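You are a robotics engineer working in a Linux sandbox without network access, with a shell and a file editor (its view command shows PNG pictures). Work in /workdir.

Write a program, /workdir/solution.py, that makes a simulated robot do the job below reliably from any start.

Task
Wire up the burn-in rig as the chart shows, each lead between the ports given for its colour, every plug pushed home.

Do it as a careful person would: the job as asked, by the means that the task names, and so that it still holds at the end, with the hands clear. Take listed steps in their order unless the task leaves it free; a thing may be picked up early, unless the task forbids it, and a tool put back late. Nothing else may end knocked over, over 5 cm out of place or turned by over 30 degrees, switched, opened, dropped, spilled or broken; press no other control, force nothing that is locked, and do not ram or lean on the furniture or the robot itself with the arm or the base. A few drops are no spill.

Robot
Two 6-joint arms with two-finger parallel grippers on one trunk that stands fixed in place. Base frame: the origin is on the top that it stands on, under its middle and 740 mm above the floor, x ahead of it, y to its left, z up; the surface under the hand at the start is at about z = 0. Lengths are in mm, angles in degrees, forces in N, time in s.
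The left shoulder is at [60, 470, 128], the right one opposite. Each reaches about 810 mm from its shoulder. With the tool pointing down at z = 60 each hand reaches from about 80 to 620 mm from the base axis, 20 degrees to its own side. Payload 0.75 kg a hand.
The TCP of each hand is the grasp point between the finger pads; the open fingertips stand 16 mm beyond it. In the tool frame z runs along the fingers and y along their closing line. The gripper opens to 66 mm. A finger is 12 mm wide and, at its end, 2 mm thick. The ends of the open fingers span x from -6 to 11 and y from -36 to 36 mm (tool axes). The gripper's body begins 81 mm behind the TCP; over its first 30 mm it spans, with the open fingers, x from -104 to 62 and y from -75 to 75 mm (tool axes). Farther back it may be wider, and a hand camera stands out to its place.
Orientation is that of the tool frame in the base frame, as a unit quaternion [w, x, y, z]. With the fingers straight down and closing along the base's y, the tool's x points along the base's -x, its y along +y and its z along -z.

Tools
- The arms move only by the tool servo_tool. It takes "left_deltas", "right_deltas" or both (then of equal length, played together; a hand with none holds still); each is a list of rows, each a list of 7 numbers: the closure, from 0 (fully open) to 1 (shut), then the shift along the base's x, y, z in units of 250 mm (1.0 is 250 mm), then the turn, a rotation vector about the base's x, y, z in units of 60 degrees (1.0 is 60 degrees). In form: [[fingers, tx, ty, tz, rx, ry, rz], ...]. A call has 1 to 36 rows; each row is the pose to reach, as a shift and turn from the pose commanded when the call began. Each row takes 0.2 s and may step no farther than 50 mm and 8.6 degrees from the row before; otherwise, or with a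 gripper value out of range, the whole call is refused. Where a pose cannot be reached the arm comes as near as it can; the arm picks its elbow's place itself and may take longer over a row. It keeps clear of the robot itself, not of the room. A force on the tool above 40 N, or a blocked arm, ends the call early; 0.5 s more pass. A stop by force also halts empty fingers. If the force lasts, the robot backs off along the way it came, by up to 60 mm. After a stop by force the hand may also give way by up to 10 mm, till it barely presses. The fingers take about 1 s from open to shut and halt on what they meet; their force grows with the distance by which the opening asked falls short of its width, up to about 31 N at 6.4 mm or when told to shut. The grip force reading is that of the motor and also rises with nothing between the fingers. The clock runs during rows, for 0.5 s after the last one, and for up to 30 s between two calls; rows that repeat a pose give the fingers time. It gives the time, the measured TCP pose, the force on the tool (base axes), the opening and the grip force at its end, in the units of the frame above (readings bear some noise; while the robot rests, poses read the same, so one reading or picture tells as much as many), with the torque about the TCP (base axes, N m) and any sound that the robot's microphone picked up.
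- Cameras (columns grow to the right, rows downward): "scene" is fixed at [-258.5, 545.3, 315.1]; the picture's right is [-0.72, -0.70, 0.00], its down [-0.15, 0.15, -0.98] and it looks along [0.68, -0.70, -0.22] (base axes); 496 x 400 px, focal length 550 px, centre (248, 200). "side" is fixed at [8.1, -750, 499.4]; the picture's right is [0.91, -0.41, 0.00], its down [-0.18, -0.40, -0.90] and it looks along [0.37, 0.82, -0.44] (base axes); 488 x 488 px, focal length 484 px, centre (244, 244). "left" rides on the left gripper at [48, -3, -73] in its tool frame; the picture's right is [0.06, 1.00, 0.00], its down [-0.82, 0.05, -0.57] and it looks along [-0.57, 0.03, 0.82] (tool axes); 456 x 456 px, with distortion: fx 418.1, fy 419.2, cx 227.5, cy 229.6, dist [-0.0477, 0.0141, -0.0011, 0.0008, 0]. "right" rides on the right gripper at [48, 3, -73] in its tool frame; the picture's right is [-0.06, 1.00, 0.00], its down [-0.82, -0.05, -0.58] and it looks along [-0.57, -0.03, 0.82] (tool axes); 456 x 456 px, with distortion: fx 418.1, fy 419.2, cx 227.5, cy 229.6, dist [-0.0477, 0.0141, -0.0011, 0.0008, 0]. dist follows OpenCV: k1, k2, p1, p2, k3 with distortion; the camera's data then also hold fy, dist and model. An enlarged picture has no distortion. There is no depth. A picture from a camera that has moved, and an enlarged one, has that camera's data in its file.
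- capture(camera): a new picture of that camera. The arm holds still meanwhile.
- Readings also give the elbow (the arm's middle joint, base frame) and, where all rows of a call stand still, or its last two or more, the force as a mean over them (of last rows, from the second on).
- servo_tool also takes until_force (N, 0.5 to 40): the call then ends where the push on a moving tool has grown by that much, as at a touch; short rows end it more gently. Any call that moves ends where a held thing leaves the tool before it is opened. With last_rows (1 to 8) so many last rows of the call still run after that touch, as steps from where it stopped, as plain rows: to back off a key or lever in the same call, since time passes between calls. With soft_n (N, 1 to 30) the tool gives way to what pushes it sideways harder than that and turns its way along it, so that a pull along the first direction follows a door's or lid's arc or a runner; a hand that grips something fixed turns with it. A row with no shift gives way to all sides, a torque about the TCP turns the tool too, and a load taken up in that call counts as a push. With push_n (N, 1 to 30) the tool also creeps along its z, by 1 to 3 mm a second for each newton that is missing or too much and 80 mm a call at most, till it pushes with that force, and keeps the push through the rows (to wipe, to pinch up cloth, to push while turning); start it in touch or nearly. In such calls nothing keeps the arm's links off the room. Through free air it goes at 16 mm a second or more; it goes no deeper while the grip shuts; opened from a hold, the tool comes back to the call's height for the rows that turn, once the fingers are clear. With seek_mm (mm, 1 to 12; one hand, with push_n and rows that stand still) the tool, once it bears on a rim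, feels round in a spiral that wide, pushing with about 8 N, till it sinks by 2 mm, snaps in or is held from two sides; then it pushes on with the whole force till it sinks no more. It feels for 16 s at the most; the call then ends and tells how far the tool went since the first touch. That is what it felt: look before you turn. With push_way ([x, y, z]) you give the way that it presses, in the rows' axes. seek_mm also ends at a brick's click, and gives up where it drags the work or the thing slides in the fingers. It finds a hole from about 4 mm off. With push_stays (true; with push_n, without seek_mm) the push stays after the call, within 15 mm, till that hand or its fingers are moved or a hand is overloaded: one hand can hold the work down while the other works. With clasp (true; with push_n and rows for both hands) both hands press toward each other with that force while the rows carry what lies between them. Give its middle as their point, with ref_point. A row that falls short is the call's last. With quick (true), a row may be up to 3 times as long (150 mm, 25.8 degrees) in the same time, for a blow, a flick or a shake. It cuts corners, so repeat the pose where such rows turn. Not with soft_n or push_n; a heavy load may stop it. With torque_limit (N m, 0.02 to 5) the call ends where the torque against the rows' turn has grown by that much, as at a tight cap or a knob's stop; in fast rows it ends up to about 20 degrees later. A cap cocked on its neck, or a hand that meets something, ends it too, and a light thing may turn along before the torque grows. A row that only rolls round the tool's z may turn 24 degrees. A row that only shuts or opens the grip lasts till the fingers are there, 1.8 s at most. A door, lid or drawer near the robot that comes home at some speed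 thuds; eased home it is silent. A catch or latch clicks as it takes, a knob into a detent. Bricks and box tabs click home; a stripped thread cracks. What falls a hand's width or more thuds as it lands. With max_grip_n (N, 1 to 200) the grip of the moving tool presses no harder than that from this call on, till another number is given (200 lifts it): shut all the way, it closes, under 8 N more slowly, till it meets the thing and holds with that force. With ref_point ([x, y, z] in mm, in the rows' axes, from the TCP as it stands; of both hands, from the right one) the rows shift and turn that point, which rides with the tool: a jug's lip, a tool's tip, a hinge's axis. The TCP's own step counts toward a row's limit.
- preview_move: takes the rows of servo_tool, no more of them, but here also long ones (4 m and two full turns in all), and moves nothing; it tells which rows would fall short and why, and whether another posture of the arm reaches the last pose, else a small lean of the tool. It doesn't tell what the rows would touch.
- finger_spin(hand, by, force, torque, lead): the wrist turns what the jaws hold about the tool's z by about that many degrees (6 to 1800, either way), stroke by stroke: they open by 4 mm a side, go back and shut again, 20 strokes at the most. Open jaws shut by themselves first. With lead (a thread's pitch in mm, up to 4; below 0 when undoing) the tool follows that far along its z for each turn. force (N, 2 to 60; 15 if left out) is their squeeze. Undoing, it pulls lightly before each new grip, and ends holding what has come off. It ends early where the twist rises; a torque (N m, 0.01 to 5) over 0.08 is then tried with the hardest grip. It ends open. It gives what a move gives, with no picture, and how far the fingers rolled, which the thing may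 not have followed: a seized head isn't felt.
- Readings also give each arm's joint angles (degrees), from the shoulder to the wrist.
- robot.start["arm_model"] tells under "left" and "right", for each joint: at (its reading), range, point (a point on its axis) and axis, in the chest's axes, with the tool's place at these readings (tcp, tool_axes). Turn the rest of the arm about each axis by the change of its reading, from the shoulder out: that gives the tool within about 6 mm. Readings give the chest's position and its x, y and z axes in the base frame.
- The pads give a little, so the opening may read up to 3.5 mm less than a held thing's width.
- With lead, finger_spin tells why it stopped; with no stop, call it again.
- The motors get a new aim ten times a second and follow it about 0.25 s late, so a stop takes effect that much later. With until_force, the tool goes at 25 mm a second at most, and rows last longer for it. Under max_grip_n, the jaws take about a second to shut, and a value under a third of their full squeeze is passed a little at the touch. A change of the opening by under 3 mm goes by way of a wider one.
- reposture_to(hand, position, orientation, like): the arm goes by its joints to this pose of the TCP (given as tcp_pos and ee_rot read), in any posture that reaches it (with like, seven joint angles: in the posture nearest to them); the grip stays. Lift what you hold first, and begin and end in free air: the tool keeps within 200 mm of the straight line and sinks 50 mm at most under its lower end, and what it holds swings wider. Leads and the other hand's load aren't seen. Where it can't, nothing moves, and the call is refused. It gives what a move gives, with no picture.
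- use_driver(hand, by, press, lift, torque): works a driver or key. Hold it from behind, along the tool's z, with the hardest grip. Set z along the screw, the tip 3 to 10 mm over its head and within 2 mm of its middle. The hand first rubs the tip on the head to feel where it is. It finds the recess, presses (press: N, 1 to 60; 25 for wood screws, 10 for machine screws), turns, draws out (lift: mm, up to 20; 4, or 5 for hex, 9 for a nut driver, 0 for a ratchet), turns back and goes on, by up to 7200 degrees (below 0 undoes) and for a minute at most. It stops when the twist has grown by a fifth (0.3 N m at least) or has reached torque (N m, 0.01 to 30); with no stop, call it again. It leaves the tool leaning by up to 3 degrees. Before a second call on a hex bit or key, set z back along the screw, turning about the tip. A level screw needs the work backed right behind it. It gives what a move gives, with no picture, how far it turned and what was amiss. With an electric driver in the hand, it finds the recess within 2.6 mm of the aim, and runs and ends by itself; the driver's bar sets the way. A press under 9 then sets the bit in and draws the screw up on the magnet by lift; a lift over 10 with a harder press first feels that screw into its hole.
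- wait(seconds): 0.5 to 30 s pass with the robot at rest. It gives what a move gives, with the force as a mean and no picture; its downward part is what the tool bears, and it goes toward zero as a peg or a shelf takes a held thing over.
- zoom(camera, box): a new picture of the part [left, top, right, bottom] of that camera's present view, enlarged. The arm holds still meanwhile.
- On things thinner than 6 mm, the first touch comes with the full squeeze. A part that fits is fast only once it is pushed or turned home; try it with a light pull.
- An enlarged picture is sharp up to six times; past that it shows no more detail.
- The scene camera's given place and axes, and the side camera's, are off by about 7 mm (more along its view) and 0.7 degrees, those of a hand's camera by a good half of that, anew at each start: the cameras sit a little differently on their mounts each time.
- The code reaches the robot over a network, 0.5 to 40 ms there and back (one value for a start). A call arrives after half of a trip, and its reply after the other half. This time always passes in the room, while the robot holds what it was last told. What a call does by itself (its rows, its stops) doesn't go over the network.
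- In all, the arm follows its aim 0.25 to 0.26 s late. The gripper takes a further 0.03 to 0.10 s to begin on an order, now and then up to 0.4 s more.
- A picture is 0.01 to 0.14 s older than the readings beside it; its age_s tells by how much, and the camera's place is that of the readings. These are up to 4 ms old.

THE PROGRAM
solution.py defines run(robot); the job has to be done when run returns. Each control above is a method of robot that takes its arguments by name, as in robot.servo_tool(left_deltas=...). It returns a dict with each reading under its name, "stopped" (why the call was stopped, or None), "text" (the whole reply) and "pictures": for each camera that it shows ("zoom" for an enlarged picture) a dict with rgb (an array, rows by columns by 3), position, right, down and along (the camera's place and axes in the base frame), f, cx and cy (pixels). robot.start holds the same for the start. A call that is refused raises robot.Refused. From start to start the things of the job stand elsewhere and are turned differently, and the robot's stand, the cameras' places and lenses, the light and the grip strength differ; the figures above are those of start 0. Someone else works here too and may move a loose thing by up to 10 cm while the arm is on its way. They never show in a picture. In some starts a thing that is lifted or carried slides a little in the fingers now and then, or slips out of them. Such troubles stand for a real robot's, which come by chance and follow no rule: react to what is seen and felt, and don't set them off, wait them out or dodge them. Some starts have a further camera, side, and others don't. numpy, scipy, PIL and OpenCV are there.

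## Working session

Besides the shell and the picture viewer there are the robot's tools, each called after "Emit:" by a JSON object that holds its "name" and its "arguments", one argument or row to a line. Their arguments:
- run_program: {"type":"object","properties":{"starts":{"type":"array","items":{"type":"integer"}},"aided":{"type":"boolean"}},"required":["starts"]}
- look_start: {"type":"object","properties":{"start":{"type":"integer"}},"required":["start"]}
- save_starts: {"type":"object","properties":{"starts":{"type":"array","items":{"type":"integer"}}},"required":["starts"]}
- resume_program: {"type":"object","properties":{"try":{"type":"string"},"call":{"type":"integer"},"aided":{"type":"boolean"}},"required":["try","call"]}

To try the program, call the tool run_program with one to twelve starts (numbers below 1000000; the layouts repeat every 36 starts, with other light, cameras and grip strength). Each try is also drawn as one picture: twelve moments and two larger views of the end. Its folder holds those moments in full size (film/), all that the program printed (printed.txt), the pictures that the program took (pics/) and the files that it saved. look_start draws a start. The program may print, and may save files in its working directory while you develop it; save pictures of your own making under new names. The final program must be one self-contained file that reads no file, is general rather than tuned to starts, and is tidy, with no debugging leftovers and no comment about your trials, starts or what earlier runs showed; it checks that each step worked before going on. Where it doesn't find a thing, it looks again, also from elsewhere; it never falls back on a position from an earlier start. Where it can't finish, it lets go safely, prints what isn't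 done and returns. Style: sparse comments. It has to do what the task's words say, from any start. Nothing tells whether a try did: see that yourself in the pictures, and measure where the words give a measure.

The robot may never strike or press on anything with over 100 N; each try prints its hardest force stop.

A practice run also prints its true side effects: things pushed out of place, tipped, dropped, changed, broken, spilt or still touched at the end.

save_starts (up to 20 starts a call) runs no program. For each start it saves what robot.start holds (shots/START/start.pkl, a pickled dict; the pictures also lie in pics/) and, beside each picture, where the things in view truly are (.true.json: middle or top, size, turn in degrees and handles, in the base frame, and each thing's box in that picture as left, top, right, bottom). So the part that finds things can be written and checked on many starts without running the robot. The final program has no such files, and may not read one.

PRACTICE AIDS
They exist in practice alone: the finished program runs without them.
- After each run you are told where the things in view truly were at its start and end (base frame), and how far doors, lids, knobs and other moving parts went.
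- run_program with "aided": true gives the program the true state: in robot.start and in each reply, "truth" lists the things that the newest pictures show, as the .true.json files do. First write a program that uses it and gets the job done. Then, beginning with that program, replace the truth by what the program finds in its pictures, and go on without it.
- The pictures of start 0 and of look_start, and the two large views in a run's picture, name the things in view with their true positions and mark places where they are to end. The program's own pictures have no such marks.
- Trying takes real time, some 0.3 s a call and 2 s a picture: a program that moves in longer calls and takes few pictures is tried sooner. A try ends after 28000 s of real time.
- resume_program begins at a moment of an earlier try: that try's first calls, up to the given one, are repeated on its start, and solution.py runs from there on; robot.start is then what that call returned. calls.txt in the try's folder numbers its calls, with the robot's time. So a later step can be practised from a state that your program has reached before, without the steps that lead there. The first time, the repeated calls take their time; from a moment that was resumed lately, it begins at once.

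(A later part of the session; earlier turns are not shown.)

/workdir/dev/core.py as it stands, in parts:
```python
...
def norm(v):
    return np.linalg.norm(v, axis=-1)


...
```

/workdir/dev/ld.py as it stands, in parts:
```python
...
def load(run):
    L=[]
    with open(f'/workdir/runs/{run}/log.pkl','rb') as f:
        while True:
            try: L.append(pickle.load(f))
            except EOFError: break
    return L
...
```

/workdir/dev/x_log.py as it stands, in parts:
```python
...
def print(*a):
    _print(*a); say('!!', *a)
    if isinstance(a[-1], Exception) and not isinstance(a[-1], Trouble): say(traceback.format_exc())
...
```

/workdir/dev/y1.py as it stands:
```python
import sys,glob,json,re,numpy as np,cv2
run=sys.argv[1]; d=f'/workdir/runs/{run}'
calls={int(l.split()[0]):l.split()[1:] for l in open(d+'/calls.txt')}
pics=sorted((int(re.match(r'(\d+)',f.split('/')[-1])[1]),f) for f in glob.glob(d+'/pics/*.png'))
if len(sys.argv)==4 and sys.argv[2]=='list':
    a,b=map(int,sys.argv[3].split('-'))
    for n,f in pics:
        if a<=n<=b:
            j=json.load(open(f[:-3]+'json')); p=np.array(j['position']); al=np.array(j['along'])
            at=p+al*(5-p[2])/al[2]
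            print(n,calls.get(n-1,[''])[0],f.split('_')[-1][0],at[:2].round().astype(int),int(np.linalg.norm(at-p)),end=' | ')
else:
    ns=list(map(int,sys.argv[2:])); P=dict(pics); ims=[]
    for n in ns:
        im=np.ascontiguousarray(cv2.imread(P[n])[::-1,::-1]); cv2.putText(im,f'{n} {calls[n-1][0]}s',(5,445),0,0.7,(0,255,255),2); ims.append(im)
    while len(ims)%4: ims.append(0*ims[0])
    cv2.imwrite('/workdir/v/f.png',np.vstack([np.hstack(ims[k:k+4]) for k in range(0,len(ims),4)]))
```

```bash
cd /workdir; cat > dev/z9.py <<'E'
import glob,json,re,numpy as np,sys
for d in sorted(glob.glob('/workdir/runs/041_*')):
    pics=sorted((int(re.match(r'(\d+)',f.split('/')[-1])[1]),f) for f in glob.glob(d+'/pics/*.png'))
    R=[]
    for n,f in pics:
        j=json.load(open(f[:-3]+'json')); p=np.array(j['position']); al=np.array(j['along'])
        if al[2]>-0.05: continue
        at=p+al*(5-p[2])/al[2]
        R.append((n,p,al,at,np.linalg.norm(at-p),np.degrees(np.arccos(-al[2]))))
    hand=[(R[k][0],int(R[k][3][1]),R[k+1][0]-R[k][0]) for k in range(len(R)-1) if R[k][1][2]<118 and R[k][3][0]>440 and R[k][0]>40]
    chk=[R[k][0] for k in range(len(R)-1) if abs(R[k][4]-205)<9 and R[k][5]<24 and abs(R[k+1][5]-42)<7 and R[k][3][0]>445 and R[k+1][3][0]>455 and R[k+1][0]-R[k][0]<4 and R[k+1][4]>205]
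    print(d.split('start')[-1],'last',R[-1][0],'inhand',len(hand),hand,'\n    checks',chk)
E
python3 dev/z9.py; python3 dev/y1.py 041_start512895 565 571 578 603 647 706 719 731 743 757 901 912
```

```text
125789 last 871 inhand 9 [(71, 159, 16), (127, 169, 14), (156, 112, 15), (249, 69, 14), (440, -350, 8), (585, -41, 11), (660, 31, 11), (787, 255, 8), (795, 29, 13)] 
    checks []
150271 last 692 inhand 21 [(132, 107, 10), (142, 86, 12), (168, 67, 8), (176, 25, 13), (269, -37, 12), (303, -173, 10), (341, -295, 8), (349, -122, 12), (367, -385, 9), (376, -357, 10), (414, -110, 16), (458, -439, 9), (467, -438, 12), (486, -398, 8), (494, -306, 10), (540, -214, 12), (558, -286, 9), (567, -398, 11), (605, -23, 10), (615, -265, 11), (652, -79, 13)] 
    checks []
286665 last 770 inhand 24 [(162, 138, 10), (172, 224, 11), (190, 96, 9), (199, 165, 13), (249, 123, 14), (285, -11, 13), (298, -10, 15), (313, -9, 17), (358, 20, 15), (400, -220, 8), (408, -278, 13), (427, -174, 9), (436, -141, 12), (475, -151, 9), (484, -236, 13), (499, 109, 2), (505, 88, 2), (509, 89, 10), (519, -48, 14), (608, 80, 12), (636, -107, 11), (682, -194, 10), (713, 43, 13), (726, 44, 16)] 
    checks []
39225 last 837 inhand 24 [(70, -55, 18), (127, 228, 18), (160, 172, 13), (245, -38, 9), (254, -251, 16), (272, 37, 2), (283, 54, 10), (293, -64, 17), (337, -33, 15), (378, 44, 9), (387, 127, 15), (409, -148, 10), (419, -20, 14), (433, -21, 16), (477, -145, 15), (569, 87, 13), (603, -112, 13), (643, -238, 8), (651, 29, 13), (664, 29, 13), (677, 29, 16), (716, -211, 11), (764, -157, 11), (796, -292, 13)] 
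    checks []
512895 last 1137 inhand 29 [(160, -116, 2), (165, -90, 10), (175, 130, 14), (196, -185, 8), (204, -32, 16), (258, -261, 12), (294, -75, 17), (338, 225, 14), (379, 276, 8), (387, 85, 13), (416, -131, 17), (459, -29, 17), (499, -81, 2), (503, -73, 14), (554, 226, 11), (647, -125, 16), (706, 17, 13), (719, 11, 12), (731, 16, 12), (743, 18, 14), (757, 12, 20), (811, -84, 9), (820, 173, 10), (901, 13, 11), (912, 17, 17), (982, -222, 11), (1027, -168, 11), (1050, -349, 8), (1058, -302, 10)] 
    checks [590, 594, 603, 607, 1068, 1072, 1076, 1098, 1106, 1110, 1114, 1127, 1131, 1135]
577404 last 698 inhand 20 [(70, -8, 15), (171, 68, 16), (203, -68, 13), (253, -14, 12), (287, -254, 10), (325, -297, 9), (334, -200, 11), (352, -366, 8), (360, -339, 10), (407, -296, 12), (432, 77, 9), (441, -110, 13), (520, 251, 9), (529, 26, 11), (540, 26, 19), (580, -160, 12), (618, 138, 8), (626, 168, 11), (650, 71, 8), (658, 110, 12)] 
    checks [683]
588653 last 638 inhand 23 [(70, -74, 15), (115, -109, 12), (127, 69, 14), (158, -64, 11), (198, -247, 9), (207, -11, 14), (236, -251, 12), (286, -293, 7), (293, -292, 14), (316, -9, 2), (320, 83, 11), (331, -103, 11), (369, 186, 13), (410, 264, 9), (419, 27, 14), (448, -155, 10), (484, 103, 8), (492, 110, 12), (510, 146, 8), (518, 170, 13), (565, -197, 13), (591, -376, 8), (599, -336, 11)] 
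    checks []
616700 last 759 inhand 24 [(71, 193, 15), (158, 93, 9), (167, 164, 13), (187, 37, 9), (196, 106, 18), (242, -59, 14), (283, 41, 8), (291, 64, 14), (311, -159, 9), (320, -61, 11), (400, 70, 10), (410, -287, 12), (424, 89, 2), (435, 72, 9), (444, -103, 12), (532, 23, 13), (567, -151, 12), (616, -10, 12), (640, -359, 9), (649, -245, 10), (686, -326, 8), (694, -195, 11), (711, -390, 9), (720, -333, 12)] 
    checks []
72625 last 699 inhand 16 [(80, -9, 15), (170, -220, 8), (178, -8, 14), (214, -245, 10), (262, -290, 12), (298, -101, 14), (339, 214, 13), (388, 29, 16), (417, -4, 9), (426, -147, 11), (472, 171, 11), (505, 112, 11), (552, 69, 14), (581, -62, 12), (628, -192, 10), (659, -331, 12)] 
    checks []
774335 last 731 inhand 22 [(214, 92, 9), (223, 178, 14), (244, 28, 8), (252, 118, 11), (290, -287, 8), (298, -334, 12), (316, -243, 10), (326, -198, 10), (364, -25, 9), (373, -294, 12), (391, 49, 10), (401, -105, 12), (448, 77, 20), (474, -132, 12), (486, -64, 15), (576, 34, 14), (602, -44, 9), (611, -154, 12), (650, -162, 8), (658, -10, 14), (685, -278, 8), (693, -252, 10)] 
    checks []
796645 last 839 inhand 8 [(171, 172, 13), (201, 115, 14), (327, -23, 9), (336, 71, 15), (366, -78, 12), (448, -213, 10), (559, -265, 12), (729, 30, 12)] 
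    checks []
915602 last 798 inhand 27 [(79, 118, 10), (89, 220, 16), (112, 66, 10), (122, 163, 13), (165, 178, 16), (209, -58, 10), (219, -231, 12), (233, -6, 2), (244, 42, 9), (253, -45, 13), (338, -51, 16), (390, 118, 12), (415, -168, 10), (425, -5, 11), (463, -121, 14), (505, -169, 8), (513, -189, 12), (531, -130, 10), (541, 50, 12), (553, 47, 15), (634, 278, 8), (642, 76, 22), (680, -103, 15), (721, -322, 8), (729, -136, 16), (751, -377, 8), (759, -274, 11)] 
    checks []
```

View /workdir/v/f.png

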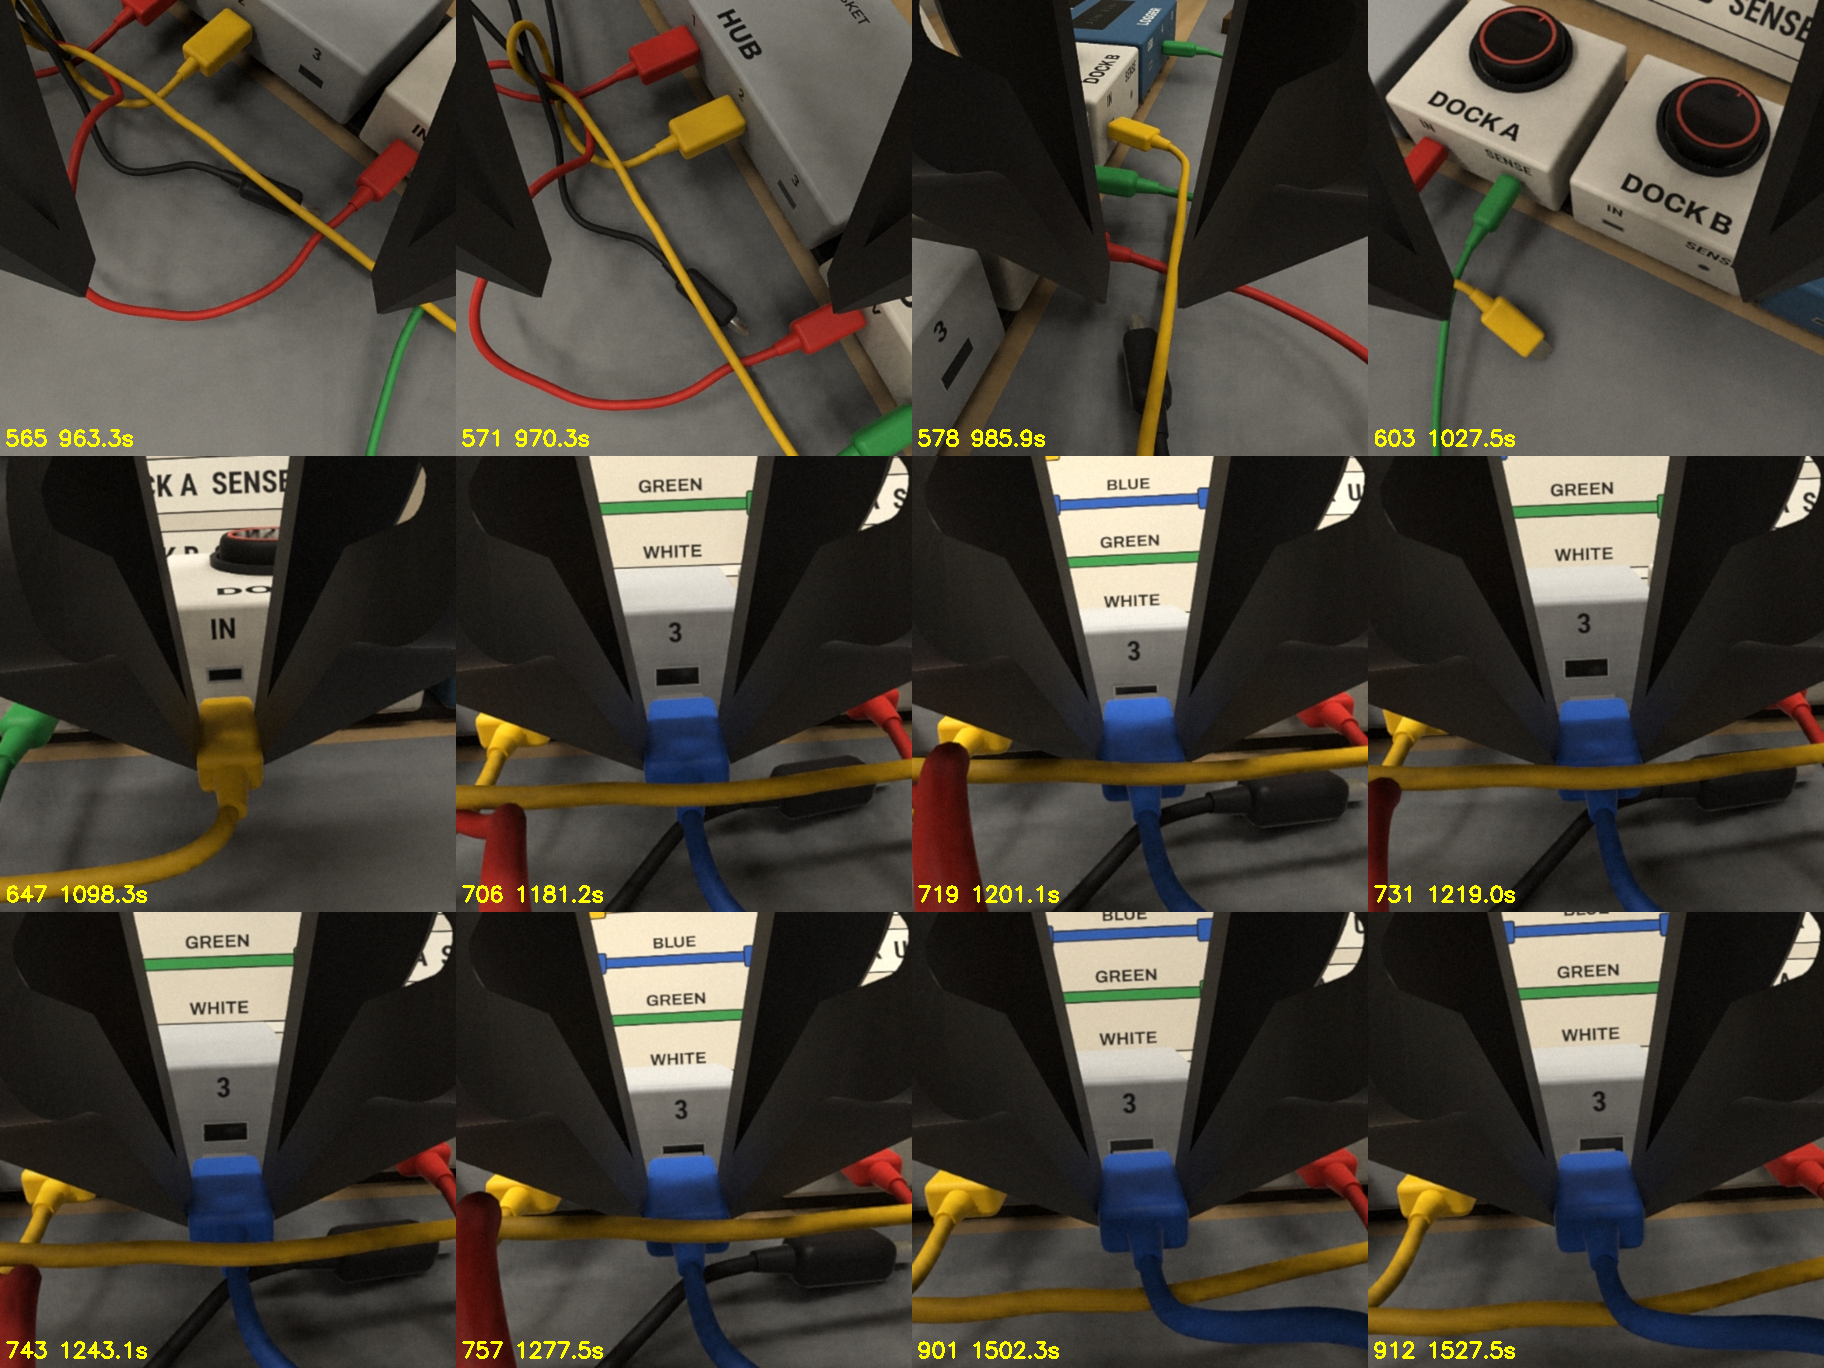

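```bash
cd /workdir; cat > dev/z9.py <<'E'
import glob,json,re,numpy as np,sys
for d in sorted(glob.glob('/workdir/runs/041_*')):
    pics=sorted((int(re.match(r'(\d+)',f.split('/')[-1])[1]),f) for f in glob.glob(d+'/pics/*.png'))
    R=[]
    for n,f in pics:
        j=json.load(open(f[:-3]+'json')); R.append((n,np.array(j['position']),np.array(j['along'])))
    last=R[-14:]
    def same(a,b): return abs(a[1][2]-b[1][2])<7 and a[2]@b[2]>np.cos(np.radians(3.5))
    chk=[R[k][0] for k in range(len(R)-1) if R[k+1][0]-R[k][0]<5 and any(same(R[k],last[i]) and same(R[k+1],last[i+1]) and np.linalg.norm((R[k+1][1]-R[k][1])-(last[i+1][1]-last[i][1]))<12 for i in range(0,14,2))]
    print(d.split('start')[-1],'last',R[-1][0],'checks',chk)
E
python3 dev/z9.py
```

```text
125789 last 871 checks [843, 847, 851, 855, 861, 865, 869]
150271 last 692 checks [665, 669, 673, 677, 681, 685, 690]
286665 last 770 checks [742, 747, 751, 755, 760, 764, 768]
39225 last 837 checks [809, 813, 817, 821, 826, 830, 835]
512895 last 1137 checks [590, 594, 599, 603, 607, 1068, 1072, 1076, 1093, 1098, 1102, 1106, 1110, 1114, 1118, 1123, 1127, 1131, 1135]
577404 last 698 checks [670, 674, 678, 683, 688, 692, 696]
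588653 last 638 checks [610, 614, 619, 623, 628, 632, 636]
616700 last 759 checks [732, 736, 740, 744, 749, 753, 757]
72625 last 699 checks [671, 675, 679, 684, 689, 693, 697]
774335 last 731 checks [703, 707, 711, 715, 721, 725, 729]
796645 last 839 checks [769, 773, 777, 794, 799, 803, 807, 811, 815, 819, 824, 828, 833, 837]
915602 last 798 checks [770, 775, 779, 783, 788, 792, 796]
```

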